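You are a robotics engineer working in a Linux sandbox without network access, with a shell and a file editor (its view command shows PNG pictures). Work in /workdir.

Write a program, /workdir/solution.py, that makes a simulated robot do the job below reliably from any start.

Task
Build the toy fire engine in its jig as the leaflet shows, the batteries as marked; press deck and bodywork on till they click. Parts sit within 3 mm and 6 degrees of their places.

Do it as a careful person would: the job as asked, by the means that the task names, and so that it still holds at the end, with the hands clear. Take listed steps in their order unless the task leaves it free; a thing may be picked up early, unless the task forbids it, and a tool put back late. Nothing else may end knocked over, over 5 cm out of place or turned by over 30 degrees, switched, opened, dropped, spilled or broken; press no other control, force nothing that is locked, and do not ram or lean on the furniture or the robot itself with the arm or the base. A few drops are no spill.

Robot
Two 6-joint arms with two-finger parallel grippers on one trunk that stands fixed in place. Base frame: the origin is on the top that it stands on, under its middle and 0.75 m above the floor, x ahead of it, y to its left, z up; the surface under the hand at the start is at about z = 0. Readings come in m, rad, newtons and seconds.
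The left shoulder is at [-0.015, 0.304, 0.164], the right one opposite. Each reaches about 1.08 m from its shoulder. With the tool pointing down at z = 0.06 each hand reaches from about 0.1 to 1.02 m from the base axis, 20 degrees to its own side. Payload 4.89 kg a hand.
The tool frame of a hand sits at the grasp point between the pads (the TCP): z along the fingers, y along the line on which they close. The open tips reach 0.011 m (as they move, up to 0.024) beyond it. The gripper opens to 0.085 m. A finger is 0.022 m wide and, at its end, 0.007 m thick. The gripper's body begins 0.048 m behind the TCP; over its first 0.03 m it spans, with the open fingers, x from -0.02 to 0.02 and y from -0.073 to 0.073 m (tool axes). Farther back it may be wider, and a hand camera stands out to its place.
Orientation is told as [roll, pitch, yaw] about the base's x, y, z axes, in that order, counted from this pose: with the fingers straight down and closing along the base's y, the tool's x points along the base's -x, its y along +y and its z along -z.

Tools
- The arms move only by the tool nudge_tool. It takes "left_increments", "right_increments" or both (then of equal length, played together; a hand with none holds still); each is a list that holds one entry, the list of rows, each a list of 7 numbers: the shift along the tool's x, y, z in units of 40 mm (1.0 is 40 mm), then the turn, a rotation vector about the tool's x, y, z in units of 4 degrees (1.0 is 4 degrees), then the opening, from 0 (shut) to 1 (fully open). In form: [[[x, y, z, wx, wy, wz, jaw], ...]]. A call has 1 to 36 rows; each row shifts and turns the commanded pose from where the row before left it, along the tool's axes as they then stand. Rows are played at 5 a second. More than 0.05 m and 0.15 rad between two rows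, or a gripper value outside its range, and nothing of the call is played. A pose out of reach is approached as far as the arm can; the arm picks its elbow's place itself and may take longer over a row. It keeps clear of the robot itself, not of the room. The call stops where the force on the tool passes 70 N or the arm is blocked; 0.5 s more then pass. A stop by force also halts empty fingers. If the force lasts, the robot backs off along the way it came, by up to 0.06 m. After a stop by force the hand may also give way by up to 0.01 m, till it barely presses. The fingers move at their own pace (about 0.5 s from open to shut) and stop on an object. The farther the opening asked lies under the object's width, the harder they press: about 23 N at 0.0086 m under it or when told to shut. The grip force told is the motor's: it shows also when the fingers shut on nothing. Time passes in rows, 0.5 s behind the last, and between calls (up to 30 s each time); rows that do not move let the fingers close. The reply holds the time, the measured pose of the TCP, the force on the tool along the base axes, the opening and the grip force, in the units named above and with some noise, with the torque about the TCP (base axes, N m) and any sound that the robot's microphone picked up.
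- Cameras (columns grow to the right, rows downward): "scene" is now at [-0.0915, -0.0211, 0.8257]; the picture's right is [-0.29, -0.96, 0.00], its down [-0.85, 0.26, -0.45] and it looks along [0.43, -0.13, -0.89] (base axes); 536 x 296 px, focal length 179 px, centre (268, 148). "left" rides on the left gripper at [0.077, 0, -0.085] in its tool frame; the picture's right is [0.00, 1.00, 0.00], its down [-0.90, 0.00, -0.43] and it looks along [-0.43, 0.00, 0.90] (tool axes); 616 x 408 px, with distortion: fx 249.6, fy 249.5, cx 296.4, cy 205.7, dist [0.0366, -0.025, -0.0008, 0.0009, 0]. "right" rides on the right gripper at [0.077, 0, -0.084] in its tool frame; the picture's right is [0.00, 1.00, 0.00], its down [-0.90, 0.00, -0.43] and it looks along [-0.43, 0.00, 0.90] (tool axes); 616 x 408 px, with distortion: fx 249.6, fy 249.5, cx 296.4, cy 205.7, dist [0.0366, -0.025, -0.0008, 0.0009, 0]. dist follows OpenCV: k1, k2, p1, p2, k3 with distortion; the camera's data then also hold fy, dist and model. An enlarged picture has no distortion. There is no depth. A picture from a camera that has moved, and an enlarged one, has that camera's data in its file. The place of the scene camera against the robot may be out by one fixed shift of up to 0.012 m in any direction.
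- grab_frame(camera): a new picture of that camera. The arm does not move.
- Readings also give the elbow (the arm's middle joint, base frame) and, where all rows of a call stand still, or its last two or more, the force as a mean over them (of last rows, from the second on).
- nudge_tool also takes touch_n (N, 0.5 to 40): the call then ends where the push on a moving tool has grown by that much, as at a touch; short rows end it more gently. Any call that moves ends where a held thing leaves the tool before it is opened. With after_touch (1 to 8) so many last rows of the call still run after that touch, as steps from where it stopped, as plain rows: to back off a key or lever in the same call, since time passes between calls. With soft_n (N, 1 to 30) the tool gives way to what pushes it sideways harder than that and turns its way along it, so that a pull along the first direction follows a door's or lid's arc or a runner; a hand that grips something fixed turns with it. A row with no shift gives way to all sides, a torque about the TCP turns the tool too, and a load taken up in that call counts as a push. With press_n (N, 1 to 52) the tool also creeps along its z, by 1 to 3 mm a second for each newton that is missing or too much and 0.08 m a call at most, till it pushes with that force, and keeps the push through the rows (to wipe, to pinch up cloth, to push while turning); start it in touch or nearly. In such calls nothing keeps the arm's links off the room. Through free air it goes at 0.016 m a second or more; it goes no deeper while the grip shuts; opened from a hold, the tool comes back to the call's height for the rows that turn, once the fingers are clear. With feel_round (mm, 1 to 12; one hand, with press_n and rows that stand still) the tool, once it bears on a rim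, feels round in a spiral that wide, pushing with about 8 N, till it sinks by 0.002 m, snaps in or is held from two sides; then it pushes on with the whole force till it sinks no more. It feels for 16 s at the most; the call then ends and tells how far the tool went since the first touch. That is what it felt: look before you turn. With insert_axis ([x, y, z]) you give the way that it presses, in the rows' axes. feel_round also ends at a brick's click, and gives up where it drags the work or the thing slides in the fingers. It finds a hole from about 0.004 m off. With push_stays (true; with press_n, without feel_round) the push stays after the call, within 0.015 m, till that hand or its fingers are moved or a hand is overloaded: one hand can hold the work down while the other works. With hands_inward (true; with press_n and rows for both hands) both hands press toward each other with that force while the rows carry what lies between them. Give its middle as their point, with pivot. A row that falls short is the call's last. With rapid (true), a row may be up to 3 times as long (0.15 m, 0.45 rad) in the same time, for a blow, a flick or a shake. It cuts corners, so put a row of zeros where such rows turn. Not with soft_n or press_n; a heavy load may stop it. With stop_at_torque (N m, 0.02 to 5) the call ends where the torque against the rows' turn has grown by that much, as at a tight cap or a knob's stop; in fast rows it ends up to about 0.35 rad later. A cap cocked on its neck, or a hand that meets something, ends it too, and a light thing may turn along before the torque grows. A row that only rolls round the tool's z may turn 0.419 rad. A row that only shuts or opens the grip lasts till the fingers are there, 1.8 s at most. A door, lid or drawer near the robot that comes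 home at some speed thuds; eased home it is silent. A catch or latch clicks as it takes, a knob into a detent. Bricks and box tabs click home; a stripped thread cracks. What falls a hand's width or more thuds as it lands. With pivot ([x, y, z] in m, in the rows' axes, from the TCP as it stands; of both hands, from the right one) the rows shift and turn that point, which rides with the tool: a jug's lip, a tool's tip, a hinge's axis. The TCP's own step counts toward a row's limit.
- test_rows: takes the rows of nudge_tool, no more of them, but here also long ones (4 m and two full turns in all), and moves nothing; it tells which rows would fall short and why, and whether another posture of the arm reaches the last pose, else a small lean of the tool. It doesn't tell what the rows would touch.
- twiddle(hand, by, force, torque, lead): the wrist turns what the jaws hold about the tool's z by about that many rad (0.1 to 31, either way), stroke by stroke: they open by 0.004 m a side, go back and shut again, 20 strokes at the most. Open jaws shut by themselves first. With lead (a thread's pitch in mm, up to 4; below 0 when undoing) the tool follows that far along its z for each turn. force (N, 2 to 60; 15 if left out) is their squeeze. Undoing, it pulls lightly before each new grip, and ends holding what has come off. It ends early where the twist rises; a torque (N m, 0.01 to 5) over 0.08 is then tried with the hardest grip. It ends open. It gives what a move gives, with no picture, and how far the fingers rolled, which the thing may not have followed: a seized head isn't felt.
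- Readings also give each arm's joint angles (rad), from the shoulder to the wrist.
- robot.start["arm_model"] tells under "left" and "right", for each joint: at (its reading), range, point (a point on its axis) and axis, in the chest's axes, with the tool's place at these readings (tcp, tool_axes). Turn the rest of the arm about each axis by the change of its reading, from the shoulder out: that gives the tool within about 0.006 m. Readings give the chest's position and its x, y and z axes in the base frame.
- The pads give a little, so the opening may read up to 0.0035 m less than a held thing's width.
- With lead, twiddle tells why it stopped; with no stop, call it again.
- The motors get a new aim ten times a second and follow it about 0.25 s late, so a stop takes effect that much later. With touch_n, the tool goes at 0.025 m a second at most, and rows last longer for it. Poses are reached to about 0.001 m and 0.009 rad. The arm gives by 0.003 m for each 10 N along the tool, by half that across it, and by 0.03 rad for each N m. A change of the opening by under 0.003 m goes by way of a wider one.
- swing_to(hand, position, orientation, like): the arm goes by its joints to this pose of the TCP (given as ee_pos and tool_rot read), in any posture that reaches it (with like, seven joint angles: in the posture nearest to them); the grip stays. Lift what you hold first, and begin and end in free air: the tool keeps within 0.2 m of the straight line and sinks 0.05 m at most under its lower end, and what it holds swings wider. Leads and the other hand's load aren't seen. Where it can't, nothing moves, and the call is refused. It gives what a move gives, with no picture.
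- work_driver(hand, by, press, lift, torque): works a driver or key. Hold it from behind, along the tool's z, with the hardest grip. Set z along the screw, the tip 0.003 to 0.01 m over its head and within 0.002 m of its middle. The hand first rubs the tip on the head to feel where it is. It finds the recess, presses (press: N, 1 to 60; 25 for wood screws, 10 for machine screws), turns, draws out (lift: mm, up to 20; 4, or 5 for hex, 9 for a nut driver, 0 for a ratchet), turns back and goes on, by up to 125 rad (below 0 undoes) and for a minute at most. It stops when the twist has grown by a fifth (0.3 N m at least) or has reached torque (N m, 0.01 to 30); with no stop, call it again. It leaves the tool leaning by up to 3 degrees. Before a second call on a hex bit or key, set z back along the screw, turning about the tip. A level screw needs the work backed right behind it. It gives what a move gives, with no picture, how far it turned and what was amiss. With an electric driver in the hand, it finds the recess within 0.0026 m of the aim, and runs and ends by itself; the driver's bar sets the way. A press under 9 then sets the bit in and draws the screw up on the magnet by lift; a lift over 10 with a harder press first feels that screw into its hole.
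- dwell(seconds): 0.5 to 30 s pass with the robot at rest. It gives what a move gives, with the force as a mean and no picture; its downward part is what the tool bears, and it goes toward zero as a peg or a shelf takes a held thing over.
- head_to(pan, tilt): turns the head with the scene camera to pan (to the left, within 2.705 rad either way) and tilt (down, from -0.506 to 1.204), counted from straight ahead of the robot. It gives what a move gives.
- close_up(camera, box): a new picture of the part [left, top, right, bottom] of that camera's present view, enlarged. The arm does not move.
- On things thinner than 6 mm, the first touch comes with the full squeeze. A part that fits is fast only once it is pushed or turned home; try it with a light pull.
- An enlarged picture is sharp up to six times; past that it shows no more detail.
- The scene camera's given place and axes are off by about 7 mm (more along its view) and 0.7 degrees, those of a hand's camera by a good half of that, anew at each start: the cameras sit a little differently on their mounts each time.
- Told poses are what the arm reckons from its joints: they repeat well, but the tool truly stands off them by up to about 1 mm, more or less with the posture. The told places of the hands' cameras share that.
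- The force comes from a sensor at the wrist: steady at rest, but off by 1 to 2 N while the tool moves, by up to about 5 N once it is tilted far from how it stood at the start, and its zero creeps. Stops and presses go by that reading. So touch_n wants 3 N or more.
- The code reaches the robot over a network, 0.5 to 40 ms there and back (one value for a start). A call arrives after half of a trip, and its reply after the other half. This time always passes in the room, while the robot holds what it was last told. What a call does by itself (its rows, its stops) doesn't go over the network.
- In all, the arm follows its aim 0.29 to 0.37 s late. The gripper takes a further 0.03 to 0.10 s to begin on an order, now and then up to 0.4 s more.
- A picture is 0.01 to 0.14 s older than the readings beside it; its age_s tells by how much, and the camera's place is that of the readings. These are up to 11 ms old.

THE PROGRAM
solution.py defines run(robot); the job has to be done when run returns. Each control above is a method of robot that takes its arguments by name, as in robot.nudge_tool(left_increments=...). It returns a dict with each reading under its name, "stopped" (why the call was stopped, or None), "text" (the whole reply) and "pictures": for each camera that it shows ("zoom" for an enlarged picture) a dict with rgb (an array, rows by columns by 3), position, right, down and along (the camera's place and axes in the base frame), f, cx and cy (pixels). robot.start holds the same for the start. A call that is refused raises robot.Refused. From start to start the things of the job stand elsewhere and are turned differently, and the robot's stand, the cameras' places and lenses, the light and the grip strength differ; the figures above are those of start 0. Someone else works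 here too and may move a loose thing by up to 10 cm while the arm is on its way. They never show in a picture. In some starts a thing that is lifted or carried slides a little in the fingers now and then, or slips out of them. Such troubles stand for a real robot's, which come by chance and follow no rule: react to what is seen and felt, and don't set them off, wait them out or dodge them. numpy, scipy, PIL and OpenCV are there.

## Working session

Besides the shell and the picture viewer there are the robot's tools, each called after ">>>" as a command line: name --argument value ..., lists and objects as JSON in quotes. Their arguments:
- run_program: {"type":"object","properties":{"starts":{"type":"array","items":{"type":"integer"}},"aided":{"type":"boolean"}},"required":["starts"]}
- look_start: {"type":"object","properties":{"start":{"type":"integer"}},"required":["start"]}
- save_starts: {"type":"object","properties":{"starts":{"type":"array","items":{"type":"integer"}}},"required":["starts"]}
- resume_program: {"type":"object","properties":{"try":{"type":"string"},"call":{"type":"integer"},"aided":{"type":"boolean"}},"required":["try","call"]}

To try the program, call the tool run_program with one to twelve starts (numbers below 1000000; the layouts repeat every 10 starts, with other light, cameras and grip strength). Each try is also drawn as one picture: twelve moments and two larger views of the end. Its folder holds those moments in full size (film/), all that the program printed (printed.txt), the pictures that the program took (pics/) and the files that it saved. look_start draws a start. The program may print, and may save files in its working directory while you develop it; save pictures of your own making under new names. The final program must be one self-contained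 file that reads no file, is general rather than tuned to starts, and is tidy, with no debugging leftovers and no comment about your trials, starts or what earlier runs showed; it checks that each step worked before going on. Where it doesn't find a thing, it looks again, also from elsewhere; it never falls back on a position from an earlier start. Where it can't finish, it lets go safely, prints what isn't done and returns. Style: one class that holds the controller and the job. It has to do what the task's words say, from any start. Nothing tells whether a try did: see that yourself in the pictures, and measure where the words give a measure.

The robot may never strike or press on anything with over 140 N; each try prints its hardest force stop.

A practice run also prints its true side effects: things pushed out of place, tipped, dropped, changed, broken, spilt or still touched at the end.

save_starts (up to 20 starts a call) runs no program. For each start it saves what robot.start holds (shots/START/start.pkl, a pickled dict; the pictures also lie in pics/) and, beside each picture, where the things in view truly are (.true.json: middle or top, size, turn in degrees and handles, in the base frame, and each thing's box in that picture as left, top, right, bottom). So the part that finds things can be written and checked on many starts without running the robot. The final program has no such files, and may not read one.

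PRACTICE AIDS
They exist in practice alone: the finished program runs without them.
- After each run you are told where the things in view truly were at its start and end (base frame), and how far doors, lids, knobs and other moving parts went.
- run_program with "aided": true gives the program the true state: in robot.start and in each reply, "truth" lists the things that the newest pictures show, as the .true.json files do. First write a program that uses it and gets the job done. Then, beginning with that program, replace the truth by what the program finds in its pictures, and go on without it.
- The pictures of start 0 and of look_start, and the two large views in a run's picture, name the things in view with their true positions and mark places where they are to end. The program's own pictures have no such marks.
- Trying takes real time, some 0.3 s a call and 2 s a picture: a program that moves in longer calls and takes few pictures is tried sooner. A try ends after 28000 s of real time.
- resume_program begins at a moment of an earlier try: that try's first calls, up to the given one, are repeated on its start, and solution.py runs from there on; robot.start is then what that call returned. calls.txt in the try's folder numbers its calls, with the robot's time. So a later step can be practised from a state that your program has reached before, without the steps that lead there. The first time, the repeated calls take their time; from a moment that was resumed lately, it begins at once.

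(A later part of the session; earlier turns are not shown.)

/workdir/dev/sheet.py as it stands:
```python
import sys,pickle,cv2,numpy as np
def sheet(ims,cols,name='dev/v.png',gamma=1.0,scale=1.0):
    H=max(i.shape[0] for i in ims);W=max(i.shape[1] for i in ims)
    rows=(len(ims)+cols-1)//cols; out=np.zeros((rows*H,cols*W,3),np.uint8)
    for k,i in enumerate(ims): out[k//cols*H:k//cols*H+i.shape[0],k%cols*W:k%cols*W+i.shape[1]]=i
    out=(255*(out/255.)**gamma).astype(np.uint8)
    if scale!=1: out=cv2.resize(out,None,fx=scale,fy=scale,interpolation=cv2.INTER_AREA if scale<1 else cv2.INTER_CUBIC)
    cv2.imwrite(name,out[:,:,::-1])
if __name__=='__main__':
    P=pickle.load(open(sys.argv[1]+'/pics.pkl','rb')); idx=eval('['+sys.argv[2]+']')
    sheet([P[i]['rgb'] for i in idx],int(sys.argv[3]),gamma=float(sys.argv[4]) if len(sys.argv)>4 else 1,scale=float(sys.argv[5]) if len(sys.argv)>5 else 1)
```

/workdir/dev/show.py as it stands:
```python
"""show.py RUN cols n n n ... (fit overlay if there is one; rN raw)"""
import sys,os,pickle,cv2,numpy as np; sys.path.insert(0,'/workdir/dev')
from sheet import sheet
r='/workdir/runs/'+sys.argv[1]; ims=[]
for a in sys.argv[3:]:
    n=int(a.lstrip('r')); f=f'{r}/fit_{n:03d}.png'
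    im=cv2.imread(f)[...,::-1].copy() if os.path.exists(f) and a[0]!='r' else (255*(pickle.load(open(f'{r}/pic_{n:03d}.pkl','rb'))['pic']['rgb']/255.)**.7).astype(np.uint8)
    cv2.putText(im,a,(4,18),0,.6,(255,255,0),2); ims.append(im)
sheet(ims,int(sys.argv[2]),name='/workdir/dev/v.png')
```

>>> run_program --starts '[0,1,3,4,5,6,7,9]' --aided true

```text
start 0: the program ran to its end; ended at 575 s after 419 calls; force stops 0; side effects: none; picture: runs/014_start0/film.png
truly, at the start (base frame, m): chassis middle [0.155, 0.008, 0.015], turned 69.0 degrees; wheel axle middle [0.243, 0.228, 0.022], turned -3.0 degrees; wheel axle middle [0.35, 0.201, 0.022], turned -94.0 degrees; wheel axle middle [0.387, -0.299, 0.022], turned 50.0 degrees; drive gearbox middle [0.09, -0.241, 0.011], turned -31.0 degrees; penlight battery middle [0.448, -0.112, 0.012], turned 1.0 degrees; penlight battery middle [0.449, -0.159, 0.012], turned 1.0 degrees; bench seat middle [0.425, -0.447, 0.017], turned 2.0 degrees; hose reel middle [0.467, -0.288, 0.01], turned -73.0 degrees; hose reel middle [0.283, -0.052, 0.01], turned 94.0 degrees; deck middle [0.154, -0.565, 0.018], turned -4.0 degrees; cab middle [0.395, -0.755, 0.029], turned 7.0 degrees; light bar middle [0.515, -0.542, 0.008], turned -149.0 degrees; tank body middle [0.366, -0.592, 0.029], turned 88.0 degrees; turntable middle [0.456, -0.381, 0.012], turned -90.0 degrees; ladder middle [0.45, -0.59, 0.006], turned -98.0 degrees
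truly, at the end (base frame, m): chassis middle [0.275, -0.28, 0.037], turned -90.0 degrees; wheel axle middle [0.276, -0.38, 0.034], turned -90.0 degrees; wheel axle middle [0.275, -0.239, 0.034], turned -90.0 degrees; wheel axle middle [0.276, -0.166, 0.034], turned 90.0 degrees; penlight battery middle [0.289, -0.202, 0.033], turned -90.0 degrees; penlight battery middle [0.262, -0.203, 0.033], turned 90.0 degrees; bench seat middle [0.275, -0.368, 0.076], turned -90.0 degrees; hose reel middle [0.261, -0.169, 0.062], turned -43.0 degrees; hose reel middle [0.29, -0.169, 0.062], turned 64.0 degrees; deck middle [0.275, -0.283, 0.049], turned -90.0 degrees; cab middle [0.275, -0.379, 0.081], turned -90.0 degrees; light bar middle [0.275, -0.392, 0.112], turned -90.0 degrees; tank body middle [0.275, -0.273, 0.081], turned -90.0 degrees; turntable middle [0.276, -0.223, 0.108], turned -90.0 degrees; ladder middle [0.276, -0.291, 0.116], turned -90.0 degrees; carton of ladders middle [0.65, -0.72, 0.055], turned -92.0 degrees
slid front axle 117 [0.5, 0.5, -7.4] [0.4, 0.0, 0.1]
found tank 308 (375.2,-593.1,0.0 y86.0) up [0.0, 0.0, 1.0] err [-0.0, 0.0, -0.0] yaw 86.0 tilt 0
carry failed tank 317 stopped in row 8 (right hand): the held 
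The fire engine is built.
calls 419 t 575.2 wall 872

start 1: the program ran to its end; ended at 858 s after 624 calls; force stops 0; side effects: none; picture: runs/014_start1/film.png
truly, at the start (base frame, m): chassis middle [0.243, 0.03, 0.015], turned -92.0 degrees; wheel axle middle [0.407, 0.214, 0.022], turned 132.0 degrees; wheel axle middle [0.065, -0.119, 0.022], turned 117.0 degrees; wheel axle middle [0.164, -0.221, 0.022], turned -177.0 degrees; drive gearbox middle [0.365, -0.238, 0.011], turned -97.0 degrees; penlight battery middle [0.439, -0.085, 0.012], turned 2.0 degrees; penlight battery middle [0.441, -0.131, 0.012], turned 2.0 degrees; bench seat middle [0.164, -0.115, 0.017], turned -45.0 degrees; hose reel middle [0.321, -0.098, 0.01], turned -9.0 degrees; hose reel middle [0.342, -0.382, 0.01], turned 64.0 degrees; deck middle [0.171, -0.688, 0.018], turned -48.0 degrees; cab middle [0.353, -0.702, 0.029], turned 52.0 degrees; light bar middle [0.104, -0.288, 0.008], turned 31.0 degrees; tank body middle [0.365, -0.492, 0.029], turned 92.0 degrees; turntable middle [0.404, -0.345, 0.012], turned 131.0 degrees; ladder middle [0.48, -0.621, 0.006], turned -68.0 degrees
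truly, at the end (base frame, m): chassis middle [0.275, -0.28, 0.037], turned -90.0 degrees; wheel axle middle [0.274, -0.238, 0.034], turned 90.0 degrees; wheel axle middle [0.274, -0.166, 0.034], turned 90.0 degrees; wheel axle middle [0.275, -0.38, 0.034], turned 90.0 degrees; drive gearbox middle [0.275, -0.309, 0.037], turned -90.0 degrees; penlight battery middle [0.289, -0.202, 0.033], turned -90.0 degrees; penlight battery middle [0.261, -0.202, 0.033], turned 90.0 degrees; bench seat middle [0.275, -0.369, 0.076], turned -90.0 degrees; hose reel middle [0.26, -0.17, 0.062], turned -70.0 degrees; hose reel middle [0.289, -0.169, 0.062], turned 94.0 degrees; deck middle [0.275, -0.283, 0.049], turned -90.0 degrees; cab middle [0.275, -0.379, 0.081], turned -90.0 degrees; light bar middle [0.121, -0.053, 0.008], turned 30.0 degrees; tank body middle [0.275, -0.273, 0.081], turned -90.0 degrees; turntable middle [0.351, -0.269, 0.011], turned -31.0 degrees; ladder middle [0.48, -0.621, 0.006], turned -68.0 degrees
found deck 239 (167.4,-687.5,21.8 y127.1) up [-0.0, 0.0, -1.0] err [-0.0, -0.0, 14.0] yaw -53.0 tilt 0
carry failed deck 248 stopped in row 9 (right hand): the held 
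survey 248
found turntable 403 (354.1,-269.5,21.7 y157.4) up [-0.24, 0.44, -0.87] err [1.0, -0.0, -0.0] yaw -30.0 tilt 150
carry failed turntable 412 stopped in row 17 (right hand): the held
survey 412
found turntable 439 (349.1,-273.3,9.7 y-9.8) up [-0.33, -0.38, 0.87] err [-4.0, -3.0, -9.0] yaw -30.0 tilt 150
pick failed turntable 448
put back turntable 478
put back turntable 512
put back turntable 546
found turntable 562 (355.7,-265.8,21.5 y46.5) up [0.49, 0.12, -0.86] err [0.0, 0.0, -0.0] yaw -31.0 tilt 150
pick failed turntable 571
survey 571
found turntable 598 (355.7,-265.6,21.2 y156.2) up [-0.24, 0.44, -0.86] err [0.0, 0.0, 0.0] yaw -31.0 tilt 150
pick failed turntable 607
survey 607
Not put on: turntable, lightbar, ladder
calls 624 t 857.8 wall 1150

start 3: the program ran to its end; ended at 589 s after 423 calls; force stops 0; side effects: none; picture: runs/014_start3/film.png
truly, at the start (base frame, m): chassis middle [0.262, 0.386, 0.015], turned -82.0 degrees; wheel axle middle [0.509, 0.48, 0.022], turned 18.0 degrees; wheel axle middle [0.041, 0.25, 0.022], turned -146.0 degrees; wheel axle middle [0.061, 0.125, 0.022], turned 77.0 degrees; drive gearbox middle [0.376, 0.102, 0.011], turned -89.0 degrees; penlight battery middle [0.463, 0.204, 0.012], turned 8.0 degrees; penlight battery middle [0.47, 0.158, 0.012], turned 8.0 degrees; bench seat middle [0.085, 0.026, 0.017], turned -8.0 degrees; hose reel middle [0.555, 0.275, 0.01], turned 172.0 degrees; hose reel middle [0.521, -0.338, 0.01], turned 98.0 degrees; deck middle [0.223, -0.346, 0.018], turned -106.0 degrees; cab middle [0.479, -0.456, 0.029], turned -49.0 degrees; light bar middle [0.29, -0.167, 0.008], turned -95.0 degrees; tank body middle [0.428, -0.225, 0.029], turned -79.0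 degrees; turntable middle [0.192, -0.033, 0.012], turned -40.0 degrees; ladder middle [0.42, -0.1, 0.006], turned -169.0 degrees
truly, at the end (base frame, m): chassis middle [0.275, 0.02, 0.037], turned -90.0 degrees; wheel axle middle [0.276, 0.061, 0.034], turned -90.0 degrees; wheel axle middle [0.276, -0.081, 0.034], turned -90.0 degrees; wheel axle middle [0.275, 0.134, 0.034], turned 90.0 degrees; drive gearbox middle [0.275, -0.009, 0.037], turned -90.0 degrees; penlight battery middle [0.289, 0.097, 0.033], turned -90.0 degrees; penlight battery middle [0.262, 0.096, 0.033], turned 90.0 degrees; bench seat middle [0.275, -0.069, 0.076], turned -90.0 degrees; hose reel middle [0.261, 0.13, 0.062], turned 172.0 degrees; hose reel middle [0.29, 0.13, 0.062], turned 128.0 degrees; deck middle [0.275, 0.017, 0.049], turned -90.0 degrees; cab middle [0.275, -0.079, 0.081], turned -90.0 degrees; light bar middle [0.275, -0.092, 0.112], turned -90.0 degrees; tank body middle [0.275, 0.027, 0.081], turned -90.0 degrees; turntable middle [0.276, 0.077, 0.108], turned -91.0 degrees; ladder middle [0.275, 0.009, 0.116], turned -90.0 degrees
pick failed axle 114
slid lightbar 379 [1.7, 0.4, -0.5] [-0.2, -14.1, -0.2]
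pressed lightbar True 395
The fire engine is built.
calls 423 t 589.1 wall 849

start 4: the program ran to its end; ended at 548 s after 404 calls; force stops 0; side effects: none; picture: runs/014_start4/film.png
truly, at the start (base frame, m): chassis middle [0.179, 0.112, 0.015], turned 78.0 degrees; wheel axle middle [0.259, 0.176, 0.022], turned -12.0 degrees; wheel axle middle [0.453, 0.227, 0.022], turned -55.0 degrees; wheel axle middle [0.374, -0.092, 0.022], turned 177.0 degrees; drive gearbox middle [0.16, -0.119, 0.011], turned 85.0 degrees; penlight battery middle [0.46, -0.107, 0.012], turned -6.0 degrees; penlight battery middle [0.455, -0.153, 0.012], turned -6.0 degrees; bench seat middle [0.468, -0.616, 0.017], turned 167.0 degrees; hose reel middle [0.21, -0.262, 0.01], turned -176.0 degrees; hose reel middle [0.46, 0.018, 0.01], turned 165.0 degrees; deck middle [0.354, -0.63, 0.018], turned -84.0 degrees; cab middle [0.413, -0.356, 0.029], turned 37.0 degrees; light bar middle [0.384, -0.273, 0.008], turned -99.0 degrees; tank body middle [0.086, -0.622, 0.029], turned 111.0 degrees; turntable middle [0.446, -0.713, 0.012], turned -110.0 degrees; ladder middle [0.488, -0.383, 0.006], turned -90.0 degrees
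truly, at the end (base frame, m): chassis middle [0.276, -0.28, 0.037], turned -90.0 degrees; wheel axle middle [0.276, -0.238, 0.034], turned -90.0 degrees; wheel axle middle [0.276, -0.166, 0.034], turned -90.0 degrees; wheel axle middle [0.276, -0.38, 0.034], turned 90.0 degrees; penlight battery middle [0.262, -0.203, 0.033], turned 90.0 degrees; penlight battery middle [0.289, -0.202, 0.033], turned -90.0 degrees; hose reel middle [0.261, -0.169, 0.062], turned -176.0 degrees; hose reel middle [0.29, -0.169, 0.062], turned 134.0 degrees; deck middle [0.276, -0.283, 0.049], turned -90.0 degrees; cab middle [0.275, -0.379, 0.081], turned -90.0 degrees; light bar middle [0.275, -0.392, 0.112], turned -90.0 degrees; tank body middle [0.276, -0.273, 0.081], turned -90.0 degrees; turntable middle [0.276, -0.223, 0.108], turned -90.0 degrees; ladder middle [0.276, -0.291, 0.116], turned -90.0 degrees; carton of ladders middle [0.65, -0.72, 0.055], turned -92.0 degrees; leaflet middle [0.63, -0.27, 0.133], turned -89.0 degrees
pick failed ladder 38
carry failed battery 143 stopped in row 9 (right hand): the force
slid tank 312 [1.1, -0.0, -1.4] [-0.1, -1.1, -0.1]
The fire engine is built.
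calls 404 t 547.8 wall 843

start 5: the program ran to its end; ended at 861 s after 415 calls; force stops 3, the hardest at 70 N; side effects: none; picture: runs/014_start5/film.png
truly, at the start (base frame, m): chassis middle [0.21, 0.343, 0.015], turned 70.0 degrees; wheel axle middle [0.343, 0.608, 0.024], turned -149.0 degrees; wheel axle middle [0.461, 0.58, 0.022], turned -89.0 degrees; wheel axle middle [0.404, 0.414, 0.024], turned 6.0 degrees; drive gearbox middle [0.349, 0.257, 0.011], turned 109.0 degrees; penlight battery middle [0.433, 0.257, 0.012], turned -5.0 degrees; penlight battery middle [0.429, 0.211, 0.012], turned -5.0 degrees; bench seat middle [0.381, 0.087, 0.017], turned 38.0 degrees; hose reel middle [0.434, 0.013, 0.01], turned -74.0 degrees; hose reel middle [0.202, -0.033, 0.01], turned -51.0 degrees; deck middle [0.129, -0.143, 0.018], turned -93.0 degrees; cab middle [0.293, -0.369, 0.029], turned -83.0 degrees; light bar middle [0.188, 0.176, 0.008], turned 83.0 degrees; tank body middle [0.289, -0.166, 0.029], turned -118.0 degrees; turntable middle [0.51, -0.176, 0.012], turned 180.0 degrees; ladder middle [0.41, -0.137, 0.006], turned -72.0 degrees
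truly, at the end (base frame, m): chassis middle [0.275, 0.12, 0.037], turned -90.0 degrees; wheel axle middle [0.275, 0.162, 0.034], turned 90.0 degrees; wheel axle middle [0.275, 0.02, 0.034], turned 90.0 degrees; wheel axle middle [0.275, 0.234, 0.034], turned 90.0 degrees; drive gearbox middle [0.275, 0.09, 0.037], turned -90.0 degrees; penlight battery middle [0.289, 0.197, 0.033], turned -90.0 degrees; penlight battery middle [0.261, 0.197, 0.033], turned 90.0 degrees; bench seat middle [0.381, 0.087, 0.017], turned 38.0 degrees; hose reel middle [0.434, 0.013, 0.01], turned -74.0 degrees; hose reel middle [0.202, -0.033, 0.01], turned -51.0 degrees; deck middle [0.129, -0.143, 0.018], turned -93.0 degrees; cab middle [0.293, -0.369, 0.029], turned -83.0 degrees; light bar middle [0.188, 0.176, 0.008], turned 83.0 degrees; tank body middle [0.289, -0.166, 0.029], turned -118.0 degrees; turntable middle [0.51, -0.176, 0.012], turned 180.0 degrees; ladder middle [0.41, -0.137, 0.006], turned -72.0 degrees
slid gearbox 192 [1.2, -0.5, 4.1] [0.0, -6.3, -0.0]
check failed gearbox 203
NOT found gearbox 212 [([0.275, 0.09, 0.037], 0)]
NOT found gearbox 246 [([0.275, 0.09, 0.037], 0)]
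survey 269
survey 285
survey 301
survey 317
survey 333
survey 349
survey 365
survey 381
survey 397
Not put on: gearbox, deck, left reel, right reel, seat, tank, cab, turntable, lightbar, ladder
calls 415 t 861.1 wall 1412

start 6: the program ran to its end; ended at 553 s after 410 calls; force stops 0; side effects: none; picture: runs/014_start6/film.png
truly, at the start (base frame, m): chassis middle [0.164, -0.119, 0.015], turned 68.0 degrees; wheel axle middle [0.488, 0.113, 0.022], turned 67.0 degrees; wheel axle middle [0.22, 0.107, 0.022], turned 79.0 degrees; wheel axle middle [0.461, -0.002, 0.022], turned 170.0 degrees; drive gearbox middle [0.355, -0.168, 0.011], turned -82.0 degrees; penlight battery middle [0.467, -0.139, 0.012], turned -3.0 degrees; penlight battery middle [0.465, -0.185, 0.012], turned -3.0 degrees; bench seat middle [0.459, -0.37, 0.017], turned -60.0 degrees; hose reel middle [0.4, -0.331, 0.01], turned -103.0 degrees; hose reel middle [0.342, -0.305, 0.01], turned -19.0 degrees; deck middle [0.251, -0.614, 0.018], turned 86.0 degrees; cab middle [0.148, -0.607, 0.029], turned 67.0 degrees; light bar middle [0.48, -0.46, 0.008], turned -131.0 degrees; tank body middle [0.381, -0.585, 0.029], turned 47.0 degrees; turntable middle [0.408, -0.459, 0.012], turned 139.0 degrees; battery rest middle [0.466, -0.162, 0.004], turned -93.0 degrees
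truly, at the end (base frame, m): chassis middle [0.276, -0.28, 0.037], turned -90.0 degrees; wheel axle middle [0.276, -0.166, 0.034], turned 90.0 degrees; wheel axle middle [0.275, -0.238, 0.034], turned 90.0 degrees; wheel axle middle [0.276, -0.381, 0.034], turned 90.0 degrees; drive gearbox middle [0.276, -0.31, 0.037], turned -90.0 degrees; penlight battery middle [0.29, -0.203, 0.033], turned -90.0 degrees; penlight battery middle [0.262, -0.203, 0.033], turned 90.0 degrees; bench seat middle [0.276, -0.369, 0.076], turned -90.0 degrees; hose reel middle [0.29, -0.169, 0.062], turned -73.0 degrees; hose reel middle [0.261, -0.169, 0.062], turned -19.0 degrees; deck middle [0.276, -0.283, 0.049], turned -90.0 degrees; cab middle [0.276, -0.379, 0.081], turned -90.0 degrees; light bar middle [0.276, -0.392, 0.112], turned -90.0 degrees; tank body middle [0.276, -0.273, 0.081], turned -90.0 degrees; turntable middle [0.275, -0.223, 0.108], turned -88.0 degrees; ladder middle [0.276, -0.292, 0.116], turned -89.0 degrees
found gearbox 182 (358.2,-167.9,1.3 y-81.9) up [0.01, 0.15, 0.99] err [-2.0, 0.0, -1.0] yaw -82.0 tilt 0
pick failed gearbox 191
The fire engine is built.
calls 410 t 553.1 wall 841

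start 7: the program ran to its end; ended at 752 s after 497 calls; force stops 1, the hardest at 70 N; side effects: none; picture: runs/014_start7/film.png
truly, at the start (base frame, m): chassis middle [0.136, -0.215, 0.015], turned -11.0 degrees; wheel axle middle [0.201, -0.012, 0.022], turned 58.0 degrees; wheel axle middle [0.438, -0.011, 0.022], turned -118.0 degrees; wheel axle middle [0.349, -0.255, 0.024], turned -5.0 degrees; drive gearbox middle [0.478, -0.157, 0.011], turned 119.0 degrees; penlight battery middle [0.43, -0.41, 0.012], turned 24.0 degrees; penlight battery middle [0.448, -0.452, 0.012], turned 24.0 degrees; bench seat middle [0.204, -0.525, 0.017], turned -10.0 degrees; hose reel middle [0.518, -0.729, 0.01], turned 25.0 degrees; hose reel middle [0.208, -0.703, 0.01], turned 167.0 degrees; cab middle [0.395, -0.604, 0.029], turned -176.0 degrees; light bar middle [0.414, -0.331, 0.008], turned -78.0 degrees; tank body middle [0.359, -0.746, 0.029], turned -61.0 degrees; turntable middle [0.46, -0.747, 0.012], turned 69.0 degrees; ladder middle [0.277, -0.912, 0.006], turned -22.0 degrees; carton of wheels middle [0.64, -0.06, 0.075], turned -89.0 degrees
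truly, at the end (base frame, m): chassis middle [0.276, -0.481, 0.037], turned -90.0 degrees; wheel axle middle [0.276, -0.439, 0.034], turned -90.0 degrees; wheel axle middle [0.276, -0.58, 0.034], turned 90.0 degrees; wheel axle middle [0.276, -0.367, 0.034], turned -90.0 degrees; drive gearbox middle [0.276, -0.509, 0.037], turned -91.0 degrees; penlight battery middle [0.29, -0.403, 0.033], turned -90.0 degrees; penlight battery middle [0.262, -0.404, 0.033], turned 90.0 degrees; hose reel middle [0.262, -0.37, 0.062], turned 147.0 degrees; hose reel middle [0.291, -0.37, 0.062], turned -133.0 degrees; deck middle [0.276, -0.484, 0.049], turned -90.0 degrees; cab middle [0.276, -0.58, 0.081], turned -90.0 degrees; light bar middle [0.275, -0.593, 0.112], turned -90.0 degrees; tank body middle [0.276, -0.474, 0.081], turned -90.0 degrees; turntable middle [0.276, -0.424, 0.108], turned -90.0 degrees; ladder middle [0.276, -0.492, 0.116], turned -90.0 degrees; leaflet middle [0.607, -0.473, 0.133], turned -92.0 degrees
slid rear axle 89 [0.2, 0.2, -7.3] [0.4, 0.0, -0.1]
found battery 205 (503.9,-466.0,0.0 y88.1) up [0.0, 0.0, 1.0] err [0.0, -0.0, -0.0] yaw 88.0 tilt 42
pick failed battery 211
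survey 211
found reel 342 (519.6,-728.6,0.0 y-3.2) up [0.0, -0.0, 1.0] err [0.0, -0.0, 0.0] yaw 24.0 tilt 0
carry failed reel 351 stopped in row 11 (right hand): the held
pick failed reel 351
pick failed reel 351
pick failed reel 351
pick failed reel 351
pick failed reel 351
pick failed reel 351
slid cab 421 [0.3, 0.1, -3.7] [-0.0, -0.7, -0.1]
pick failed turntable 434
slid turntable 444 [0.1, -0.1, 1.9] [0.0, -1.7, 0.1]
slid ladder 485 [-0.6, -0.2, -4.1] [-0.0, 3.8, -0.1]
The fire engine is built.
calls 497 t 751.7 wall 1004

start 9: the program ran to its end; ended at 1185 s after 829 calls; force stops 0; side effects: none; picture: runs/014_start9/film.png
truly, at the start (base frame, m): chassis middle [0.097, -0.224, 0.015], turned -150.0 degrees; wheel axle middle [0.309, -0.108, 0.022], turned 96.0 degrees; wheel axle middle [0.47, -0.197, 0.022], turned 60.0 degrees; wheel axle middle [0.23, -0.313, 0.022], turned -40.0 degrees; drive gearbox middle [0.385, -0.518, 0.011], turned -101.0 degrees; penlight battery middle [0.472, -0.393, 0.012], turned 3.0 degrees; penlight battery middle [0.475, -0.439, 0.012], turned 3.0 degrees; bench seat middle [0.511, -0.29, 0.017], turned 159.0 degrees; hose reel middle [0.345, -0.709, 0.01], turned -9.0 degrees; deck middle [0.255, -0.876, 0.018], turned -89.0 degrees; cab middle [0.446, -0.997, 0.029], turned 155.0 degrees; tank body middle [0.344, -0.863, 0.029], turned -90.0 degrees; turntable middle [0.479, -0.593, 0.012], turned -69.0 degrees; ladder middle [0.483, -0.866, 0.006], turned -145.0 degrees; motor cap middle [0.355, 0.085, 0.008], turned -90.0 degrees; carton of ladders middle [0.65, -1.02, 0.055], turned -92.0 degrees
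truly, at the end (base frame, m): chassis middle [0.275, -0.579, 0.037], turned -90.0 degrees; wheel axle middle [0.275, -0.537, 0.034], turned -90.0 degrees; wheel axle middle [0.275, -0.465, 0.034], turned -90.0 degrees; wheel axle middle [0.275, -0.679, 0.034], turned -90.0 degrees; drive gearbox middle [0.274, -0.609, 0.037], turned -90.0 degrees; penlight battery middle [0.289, -0.502, 0.033], turned -90.0 degrees; penlight battery middle [0.261, -0.503, 0.033], turned 90.0 degrees; bench seat middle [0.275, -0.668, 0.076], turned -90.0 degrees; hose reel middle [0.289, -0.468, 0.062], turned -10.0 degrees; deck middle [0.275, -0.582, 0.049], turned -90.0 degrees; cab middle [0.275, -0.679, 0.081], turned -90.0 degrees; light bar middle [0.275, -0.692, 0.112], turned -90.0 degrees; tank body middle [0.275, -0.573, 0.081], turned -90.0 degrees; turntable middle [0.274, -0.523, 0.108], turned -90.0 degrees; ladder middle [0.275, -0.605, 0.121], turned -89.0 degrees; leaflet middle [0.629, -0.58, 0.133], turned -90.0 degrees
pick failed chassis 49
pick failed seat 269
check failed ladder 392
NOT found ladder 401 [([0.275, -0.605, 0.121], 3)]
NOT found ladder 434 [([0.275, -0.605, 0.121], 3)]
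survey 443
NOT found ladder 473 [([0.275, -0.605, 0.121], 3)]
survey 491
NOT found ladder 521 [([0.275, -0.605, 0.121], 3)]
survey 539
NOT found ladder 566 [([0.275, -0.605, 0.121], 3)]
survey 584
NOT found ladder 614 [([0.275, -0.605, 0.121], 3)]
survey 623
NOT found ladder 653 [([0.275, -0.605, 0.121], 3)]
survey 662
NOT found ladder 692 [([0.275, -0.605, 0.121], 3)]
survey 701
NOT found ladder 731 [([0.275, -0.605, 0.121], 3)]
survey 740
NOT found ladder 770 [([0.275, -0.605, 0.121], 3)]
survey 788
NOT found ladder 818 [([0.275, -0.605, 0.121], 3)]
Not put on: ladder
calls 829 t 1185.0 wall 1504
```

```bash
cd /workdir; grep -n "stopped" runs/014_start*/log.txt | grep -v "TOUCH" | cut -c1-330; echo; sed -n '/== gearbox/,/survey/p' runs/014_start5/log.txt | cut -c1-200 | head -42
```

```text
runs/014_start0/log.txt:419:298 t411.0 nudge r 36  (360.4,-576.5,140.4 y-86.0) F [-0.1, -0.2, -0.9] w46.4 g0 stopped in row 8 (right hand): the held thing left the tool; the commanded pose is now the measured one
runs/014_start0/log.txt:435:carry failed tank 317 stopped in row 8 (right hand): the held 
runs/014_start1/log.txt:313:229 t328.6 nudge r 20  (247.5,-612.2,93.0 y-56.9) F [-0.8, -0.8, -0.6] w45.9 g0 stopped in row 9 (right hand): the held thing left the tool; the commanded pose is now the measured one
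runs/014_start1/log.txt:329:carry failed deck 248 stopped in row 9 (right hand): the held 
runs/014_start1/log.txt:532:393 t547.2 nudge r 30  (409.9,-246.7,115.1 y15.5) F [-0.3, 0.0, -0.1] w28.1 g0 stopped in row 17 (right hand): the held thing left the tool; the commanded pose is now the measured one
runs/014_start1/log.txt:548:carry failed turntable 412 stopped in row 17 (right hand): the held
runs/014_start4/log.txt:203:carry failed battery 143 stopped in row 9 (right hand): the force
runs/014_start5/log.txt:331:258 t409.1 nudge l 8  (680.7,19.8,316.7 y134.4) F [-5.9, 1.1, -1.2] w85.2 g0 stopped in row 8 (left hand): the force on the tool passed its limit at 70 N (the readings are from after the stop); the commanded pose is now the measured one
runs/014_start5/log.txt:332:260 t410.1 nudge l 5  (684.4,12.4,319.0 y135.1) F [0.3, 0.4, 0.4] w85.2 g0 stopped in row 3 (left hand): the force on the tool passed its limit at 70 N (the readings are from after the stop); the commanded pose is now the measured one
runs/014_start5/log.txt:333:262 t413.3 nudge l 31  (669.6,15.9,323.9 y76.5) F [-0.3, 1.1, -0.1] w85.2 g0 the left wrist leant on something, up to 30 N | stopped in row 12 (left hand): the force on the tool passed its limit at 70 N (the readings are from after the stop); the commanded pose is now the measured one
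runs/014_start7/log.txt:382:290 t464.0 nudge r 1  (120.3,-698.3,24.2 y-90.1) F [-0.4, 0.3, 0.2] w56.0 g18 stopped in row 1 (right hand): the force on the tool passed its limit at 70 N (the readings are from after the stop); the commanded pose is now the measured one
runs/014_start7/log.txt:441:332 t522.4 nudge r 36  (437.0,-619.7,127.2 y0.9) F [0.2, -1.2, 0.3] w16.5 g0 heard: thud | stopped in row 11 (right hand): the held thing left the tool; the commanded pose is now the measured one
runs/014_start7/log.txt:457:carry failed reel 351 stopped in row 11 (right hand): the held

== gearbox (call 182, t 266, wall 350)
  PICK gearbox left cost 3.3 lean 20 room 4.7 at (349.8,257.4,-0.1 y109.9) goal (274.5,91.6,26.0 y-90.1)
184 t273.2 nudge l 28  (360.6,227.8,95.8 y-70.1) F [1.0, -0.1, 0.5] w42.0 g0 
185 close_up left
   rec 185 gearbox (349.8,257.4,-0.1 y109.9) -> (349.1,257.5,-0.0 y108.8) q 0.45
   TRUE loose gearbox [-0.4, 0.3, 0.3] yaw 0.2 tilt 0
187 t274.4 nudge l 2  (359.6,227.7,56.4 y-71.1) F [1.3, -0.1, 0.6] w42.0 g0 
188 t276.1 nudge l 2 {'touch_n': 4} (359.0,227.6,33.8 y-71.1) F [0.8, 0.0, 0.9] w42.0 g0 
189 t277.4 nudge l 1  (359.0,227.5,34.0 y-71.1) F [0.8, -0.1, 1.0] w26.0 g32 
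191 t283.8 nudge l 29  (274.5,123.4,78.0 y89.9) F [-0.5, 0.3, 0.0] w26.0 g32 
192 close_up left
   fit 192 gearbox d [-0.6, 0.1, 0.0] [-0.0, 0.1, 0.0] q 0.29
   fit 192 gearbox d [0.3, 0.5, 1.3] [-0.0, 6.3, -0.0] q 0.42
   fit 192 engine d [0.3, -0.5, -0.3] [0.0, 0.0, -0.0] q 0.57
slid gearbox 192 [1.2, -0.5, 4.1] [0.0, -6.3, -0.0]
   TRUE held gearbox [-0.8, -0.6, 0.3] yaw 0.1 tilt 1
193 t285.6 nudge l 2 {'touch_n': 6} (274.9,120.7,68.5 y89.9) F [0.1, 0.6, 0.5] w26.0 g32 
  NOTE gearbox entry [0.3, 0.1, 9.5] F [0.1, 0.6, 0.5]
194 t286.7 nudge l 7 {'touch_n': 5} (275.2,120.3,68.8 y89.8) F [0.1, 0.0, 0.3] w26.0 g32 stopped in row 3 (left hand): TOUCH
  NOTE gearbox down [0.6, -0.3, 9.8] F [0.1, 0.0, 0.3]
195 t288.8 nudge l 9 {'touch_n': 10} (275.0,120.5,60.3 y90.1) F [0.3, 0.5, 1.8] w26.0 g32 stopped in row 8 (left hand): TOUCH
  NOTE gearbox down [0.4, -0.1, 1.3] F [0.3, 0.5, 1.8]
196 t289.9 nudge l 1  (274.5,121.2,60.3 y90.0) F [0.1, 0.3, 0.2] w30.8 g0 
197 t291.1 nudge l 3  (274.7,120.7,101.2 y90.0) F [0.0, 0.3, -0.2] w30.8 g0 
199 t292.6 nudge l 4  (273.9,86.5,132.0 y90.1) F [0.3, 0.4, 0.0] w85.2 g0 
200 close_up left
202 t294.7 nudge l 7  (309.0,124.1,119.9 y90.0) F [-0.3, 0.6, -0.5] w85.2 g0 
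203 close_up left
   fit 200 engine d [0.0, -0.3, -0.1] [0.0, 0.0, 0.2] q 0.51
   fit 203 engine d [0.5, -0.5, -0.1] [0.0, 0.0, 0.2] q 0.54
   fit 200 203 gearbox d [1.1, 1.4, 3.2] [-2.6, 1.2, -0.8] q 0.41
   TRUE seated gearbox [1.6, 0.5, 0.3] yaw 0.1 tilt 0
check failed gearbox 203
205 t299.6 nudge l 17  (307.5,-8.9,269.5 y-0.1) F [1.0, 0.7, -0.5] w85.2 g0 
206 grab_frame left
208 t301.7 nudge l 6  (216.7,91.0,270.0 y-0.0) F [1.3, 0.0, -0.3] w85.2 g0 
209 grab_frame left
211 t303.9 nudge l 6  (306.5,191.2,270.3 y-0.0) F [0.9, 0.4, -0.4] w85.2 g0 
212 grab_frame left
  identify gearbox []
214 t309.7 nudge l 15  (547.8,-156.2,106.8 y-2.1) F [0.5, 0.5, 0.3] w85.2 g0 
215 close_up left
```

```bash
cd /workdir && python dev/show.py 014_start5 2 r192 192 r200 200 r203 203; sed -n '/^214 /,/^269 /p' runs/014_start5/log.txt | cut -c1-150 | grep -v "close_up\|grab_fr" | head -50; sed -n 372,392p runs/014_start7/log.txt | cut -c1-200
```

```text
214 t309.7 nudge l 15  (547.8,-156.2,106.8 y-2.1) F [0.5, 0.5, 0.3] w85.2 g0 
217 t314.6 nudge l 20  (517.6,-175.9,107.7 y83.5) F [-0.4, 0.0, 0.9] w85.2 g0 
220 t318.7 nudge l 17  (569.8,-175.7,106.4 y88.3) F [0.7, 0.5, -0.2] w85.2 g0 
223 t320.8 nudge l 4  (542.1,-156.4,142.8 y90.9) F [0.6, 0.0, -0.3] w85.2 g0 
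226 t322.8 nudge l 7  (489.3,-156.7,142.9 y85.9) F [0.1, 0.1, 0.5] w85.2 g0 
229 t324.9 nudge l 7  (491.9,-106.8,125.7 y90.4) F [-1.1, 0.0, 0.9] w85.2 g0 
NOT found gearbox 212 [([0.275, 0.09, 0.037], 0)]
232 t331.5 nudge l 26  (361.7,599.7,360.2 y0.2) F [0.9, 0.0, -0.6] w85.2 g0 
235 t334.0 nudge l 8  (361.9,360.5,359.4 y0.1) F [1.4, 0.9, -0.3] w85.2 g0 
238 t336.6 nudge l 8  (362.0,119.8,360.9 y0.1) F [1.2, 0.5, -0.4] w85.2 g0 
241 t339.1 nudge l 8  (361.6,-120.1,361.0 y-0.2) F [1.3, 0.6, -0.2] w85.2 g0 
243 t347.1 nudge l 31  (-249.3,704.3,359.4 y137.5) F [0.6, 0.0, 0.3] w85.2 g0 
245 t353.2 nudge r 27  (361.0,-357.9,360.0 y0.3) F [1.2, -0.1, 1.7] w84.8 g0 
  identify gearbox ['(551.8,203.8,-0.0 y72.1)']
248 t364.6 nudge r 17  (515.3,203.9,181.9 y0.2) F [0.7, -0.4, 0.8] w84.8 g0 
250 t376.7 nudge r 34  (-252.6,-701.6,356.8 y-137.4) F [0.7, 0.7, 0.3] w84.8 g0 
252 t393.1 nudge l 31  (526.6,111.0,287.4 y135.3) F [0.3, 0.0, 0.4] w85.2 g0 
255 t407.0 nudge l 7  (500.7,-56.5,307.9 y137.7) F [-1.0, 0.4, 1.1] w85.2 g0 
258 t409.1 nudge l 8  (680.7,19.8,316.7 y134.4) F [-5.9, 1.1, -1.2] w85.2 g0 stopped in row 8 (left hand): the force on the tool passed its limit at 7
260 t410.1 nudge l 5  (684.4,12.4,319.0 y135.1) F [0.3, 0.4, 0.4] w85.2 g0 stopped in row 3 (left hand): the force on the tool passed its limit at 70 
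262 t413.3 nudge l 31  (669.6,15.9,323.9 y76.5) F [-0.3, 1.1, -0.1] w85.2 g0 the left wrist leant on something, up to 30 N | stopped in row 12 (left h
263 t420.2 nudge l 31  (-243.7,713.7,375.6 y136.8) F [0.9, 0.4, 0.5] w85.2 g0 
265 t428.4 nudge r 35  (644.9,-98.0,137.5 y-139.7) F [2.5, 0.4, 0.6] w84.8 g0 
268 t432.6 nudge r 17  (611.1,-134.1,122.6 y-135.2) F [2.9, 1.0, 0.2] w84.8 g0 
   TRUE seated gearbox [-0.4, 0.8, 0.3] yaw 0.5 tilt 0
== deck (call 283, t 456, wall 610)
  PICK deck right cost 1.6 lean 0 room 6.0 at (121.0,-726.8,0.0 y89.9) goal (275.3,-480.7,31.0 y-90.2)
285 t459.3 nudge r 10  (121.1,-698.4,89.5 y-90.0) F [-0.5, 0.2, 0.6] w72.5 g0 
286 close_up right
   rec 286 deck (121.0,-726.8,0.0 y89.9) -> (120.1,-726.5,0.3 y89.9) q 0.56
   rec 286 reel (207.4,-702.6,0.0 y0.0) -> (207.6,-704.0,0.0 y-0.0) q 0.53
   TRUE loose deck [-0.5, 0.1, 0.2] yaw 0.1 tilt 0
288 t460.7 nudge r 2  (120.3,-698.4,60.9 y-90.1) F [-0.1, 0.1, 0.9] w72.5 g0 
289 t463.1 nudge r 3 {'touch_n': 4} (120.1,-698.3,23.6 y-90.1) F [-0.8, -0.2, 0.9] w72.5 g0 
290 t464.0 nudge r 1  (120.3,-698.3,24.2 y-90.1) F [-0.4, 0.3, 0.2] w56.0 g18 stopped in row 1 (right hand): the force on the tool passed its limit at 70 N (the readings are from after the stop); the 
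292 t471.1 nudge r 32  (275.0,-508.0,87.7 y89.8) F [-0.3, -0.3, -0.2] w56.0 g19 
293 close_up right
   fit 293 deck d [1.0, 0.1, -0.0] [-0.0, 0.0, -0.0] q 0.56
   fit 293 deck d [0.1, 0.1, 0.2] [-0.0, -0.1, -0.0] q 0.54
   fit 293 engine d [-0.2, 0.3, -0.1] [-0.0, 0.0, 0.0] q 0.71
   TRUE held deck [0.8, 0.1, -0.3] yaw 0.2 tilt 0
294 t473.1 nudge r 2 {'touch_n': 6} (275.2,-508.2,78.6 y89.8) F [-0.3, 0.1, -0.2] w56.0 g18 
  NOTE deck entry [-0.3, 0.5, 23.8] F [-0.3, 0.1, -0.2]
295 t476.4 nudge r 14 {'touch_n': 5} (275.3,-508.5,55.1 y89.8) F [-0.1, -0.4, -1.4] w56.0 g18 heard: snap | stopped in row 14 (right hand): TOUCH
  NOTE deck down [-0.2, 0.2, 0.3] F [-0.1, -0.4, -1.4]
```

View /workdir/dev/v.png

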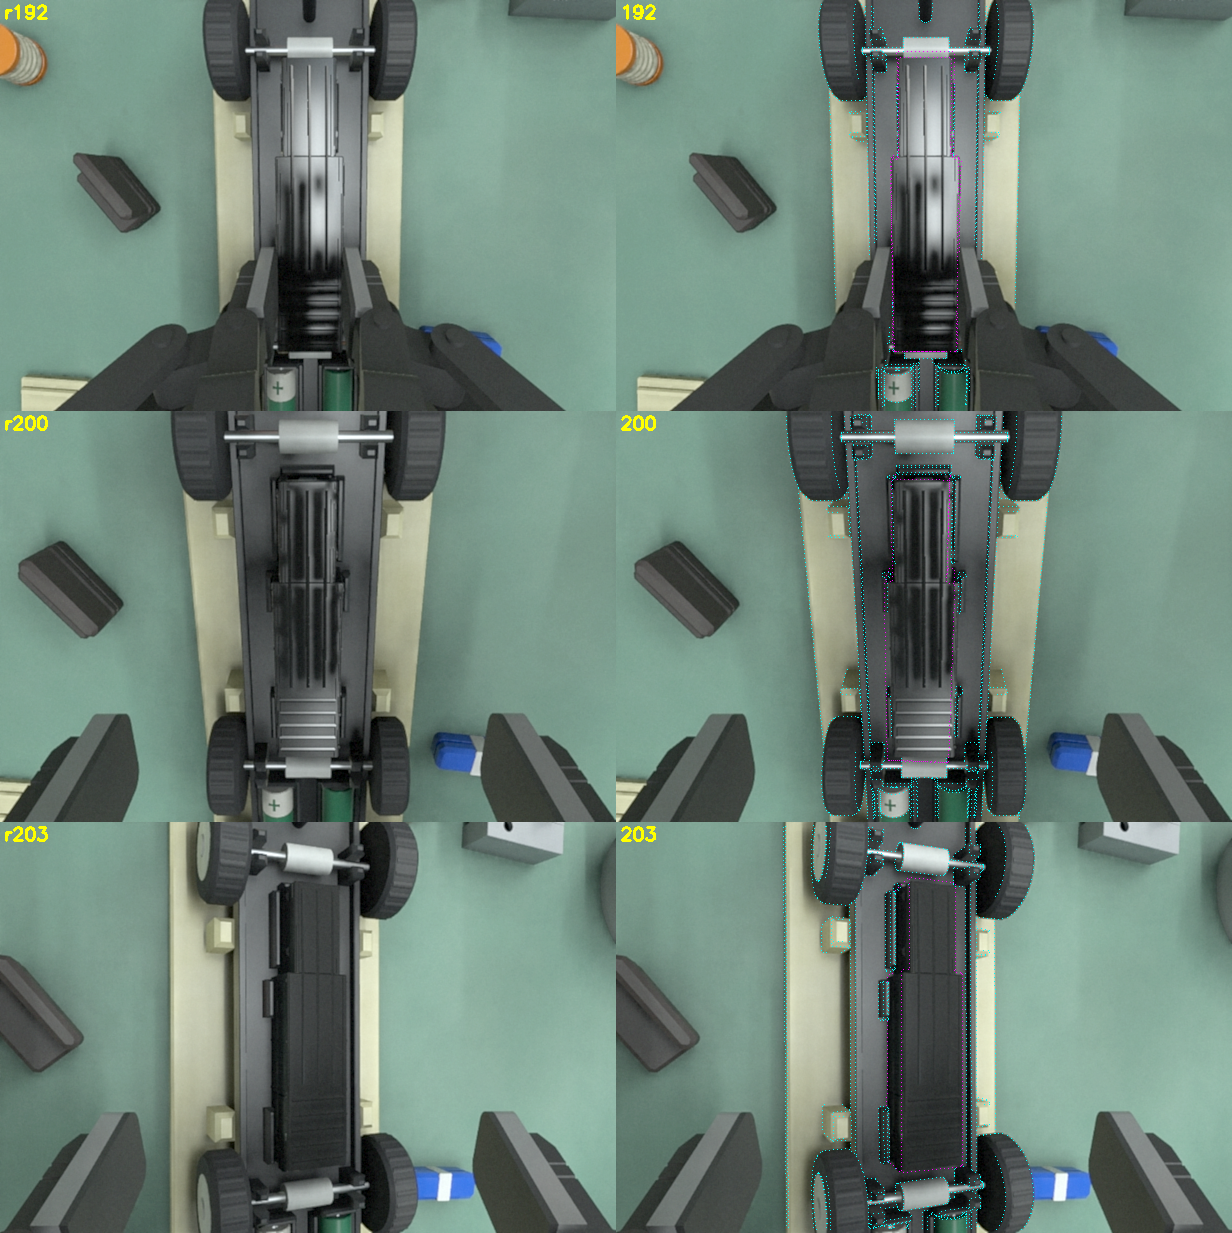

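```bash
cd /workdir && python dev/show.py 014_start5 2 r253 r256 r266 r269; echo; sed -n '/== left battery/,/== right battery/p' runs/014_start4/log.txt | cut -c1-260 | sed -n 5,24p; echo; sed -n '/== ladder/,/check failed/p' runs/014_start9/log.txt | cut -c1-170
```

```text
  marks True {'left battery': np.float32(0.273427), 'right battery': np.float32(-0.56139517)}
  PICK battery right cost 0.4 lean 0 room 6.0 at (459.7,-106.4,5.0 y-4.8) goal (289.8,-202.6,26.0 y-90.2)
136 t197.3 nudge r 17  (459.4,-106.3,94.0 y-4.8) F [-0.4, 0.1, 0.4] w30.1 g0 
137 close_up right
   rec 137 battery (459.7,-106.4,5.0 y-4.8) -> (460.5,-107.4,4.9 y-5.5) q 0.52
   rec 137 battery (455.2,-153.0,5.0 y-7.4) -> (456.1,-153.2,4.8 y-6.1) q 0.50
   TRUE loose battery [-0.6, 0.4, 0.1] yaw -0.5 tilt 9
139 t198.5 nudge r 2  (460.3,-107.4,52.4 y-5.4) F [0.0, -0.1, 0.6] w30.1 g0 
140 t200.1 nudge r 2 {'touch_n': 4} (460.6,-107.6,33.1 y-5.3) F [-0.5, 0.4, 0.5] w30.1 g0 
141 t201.2 nudge r 1  (460.6,-107.6,33.1 y-5.3) F [-0.1, 0.3, 0.7] w13.9 g40 
142 t202.2 nudge r 1  (460.6,-107.6,33.0 y-5.3) F [0.0, 0.0, 0.6] w18.9 g0 
143 t203.7 nudge r 4  (460.8,-107.5,94.4 y-5.3) F [-0.1, 0.2, -0.1] w18.9 g0 
carry failed battery 143 stopped in row 9 (right hand): the force
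  PICK battery right cost 0.5 lean 0 room 6.0 at (456.1,-153.2,4.8 y-6.1) goal (289.8,-202.6,26.0 y-90.2)
145 t205.3 nudge r 4  (455.9,-152.8,94.3 y-6.2) F [-0.3, 0.4, -0.2] w30.1 g0 
146 close_up right
   rec 146 battery (456.1,-153.2,4.8 y-6.1) -> (456.1,-153.2,4.7 y-6.0) q 0.52
   rec 146 battery (460.5,-107.4,4.9 y-5.5) -> (460.5,-108.3,4.7 y-5.1) q 0.48
   TRUE loose battery [-1.1, 0.1, 0.3] yaw 0.0 tilt 9
148 t206.6 nudge r 2  (456.0,-153.8,52.2 y-6.2) F [-0.3, 0.6, 0.7] w30.1 g0 

== ladder (call 371, t 523, wall 802)
  PICK ladder right cost 0.6 lean 0 room 6.0 at (493.6,-859.6,0.1 y-145.4) goal (275.1,-591.4,110.0 y-89.8)
373 t528.4 nudge r 14  (526.0,-837.8,93.7 y34.3) F [-1.0, 0.1, 0.6] w41.6 g0 
374 close_up right
   rec 374 ladder (493.6,-859.6,0.1 y-145.4) -> (493.9,-858.7,0.3 y-145.3) q 0.63
   TRUE loose ladder [13.2, -0.2, -0.4] yaw 0.3 tilt 0
376 t529.8 nudge r 2  (526.2,-836.4,44.4 y34.3) F [-1.1, -0.2, 0.7] w41.6 g0 
377 t531.4 nudge r 2 {'touch_n': 4} (526.4,-836.4,25.5 y34.3) F [-0.1, -1.0, 0.6] w41.6 g0 
378 t532.5 nudge r 1  (526.4,-836.4,25.4 y34.3) F [0.4, -0.5, 1.1] w26.0 g40 
380 t537.3 nudge r 20  (274.0,-551.8,154.8 y90.1) F [-0.7, -0.4, 0.7] w26.0 g40 
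381 close_up right
   fit 381 ladder d [-0.2, -0.4, -0.0] [0.0, 0.1, 0.0] q 0.57
   fit 381 ladder d [-0.2, -0.2, 0.2] [-0.0, -0.1, 0.2] q 0.57
   fit 381 engine d [-0.1, -0.3, 0.0] [0.0, 0.0, 0.2] q 0.63
   TRUE held ladder [-13.8, 0.1, -0.8] yaw -0.1 tilt 0
382 t539.6 nudge r 2 {'touch_n': 6} (274.3,-552.1,145.6 y90.1) F [-0.8, -0.1, 0.4] w26.0 g40 
  NOTE ladder entry [-0.3, -0.2, 10.5] F [-0.8, -0.1, 0.4]
383 t541.1 nudge r 7 {'touch_n': 5} (274.7,-552.8,141.4 y90.1) F [-1.1, -1.3, 1.8] w26.0 g40 stopped in row 5 (right hand): TOUCH
  NOTE ladder down [0.1, -0.9, 6.3] F [-1.1, -1.3, 1.8]
384 t542.8 nudge r 7 {'touch_n': 10} (274.7,-552.5,137.4 y90.5) F [-0.3, -0.4, 2.6] w26.0 g40 stopped in row 6 (right hand): TOUCH
  NOTE ladder down [0.1, -0.6, 2.3] F [-0.3, -0.4, 2.6]
385 t544.3 nudge r 1  (274.7,-552.4,137.0 y90.5) F [-0.6, -0.1, 0.4] w31.3 g0 
386 t545.6 nudge r 3  (274.5,-552.3,179.0 y90.5) F [-0.1, 0.5, 0.7] w31.3 g0 
388 t547.1 nudge r 4  (274.6,-596.0,211.3 y90.6) F [-0.7, 0.6, 0.5] w85.1 g0 
389 close_up right
391 t549.2 nudge r 7  (309.5,-558.8,199.0 y90.6) F [-1.4, 0.8, -0.2] w85.1 g0 
392 close_up right
   fit 389 engine d [-0.9, -0.4, 0.2] [0.0, 0.0, 0.2] q 0.60
   fit 392 engine d [-0.7, -0.8, 0.3] [0.0, -0.0, 0.2] q 0.42
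   fit 389 392 ladder d [1.6, 0.2, 4.1] [-0.5, -3.2, 0.0] q 0.61
   TRUE seated ladder [13.6, -0.1, 4.9] yaw 0.8 tilt 3
check failed ladder 392
```

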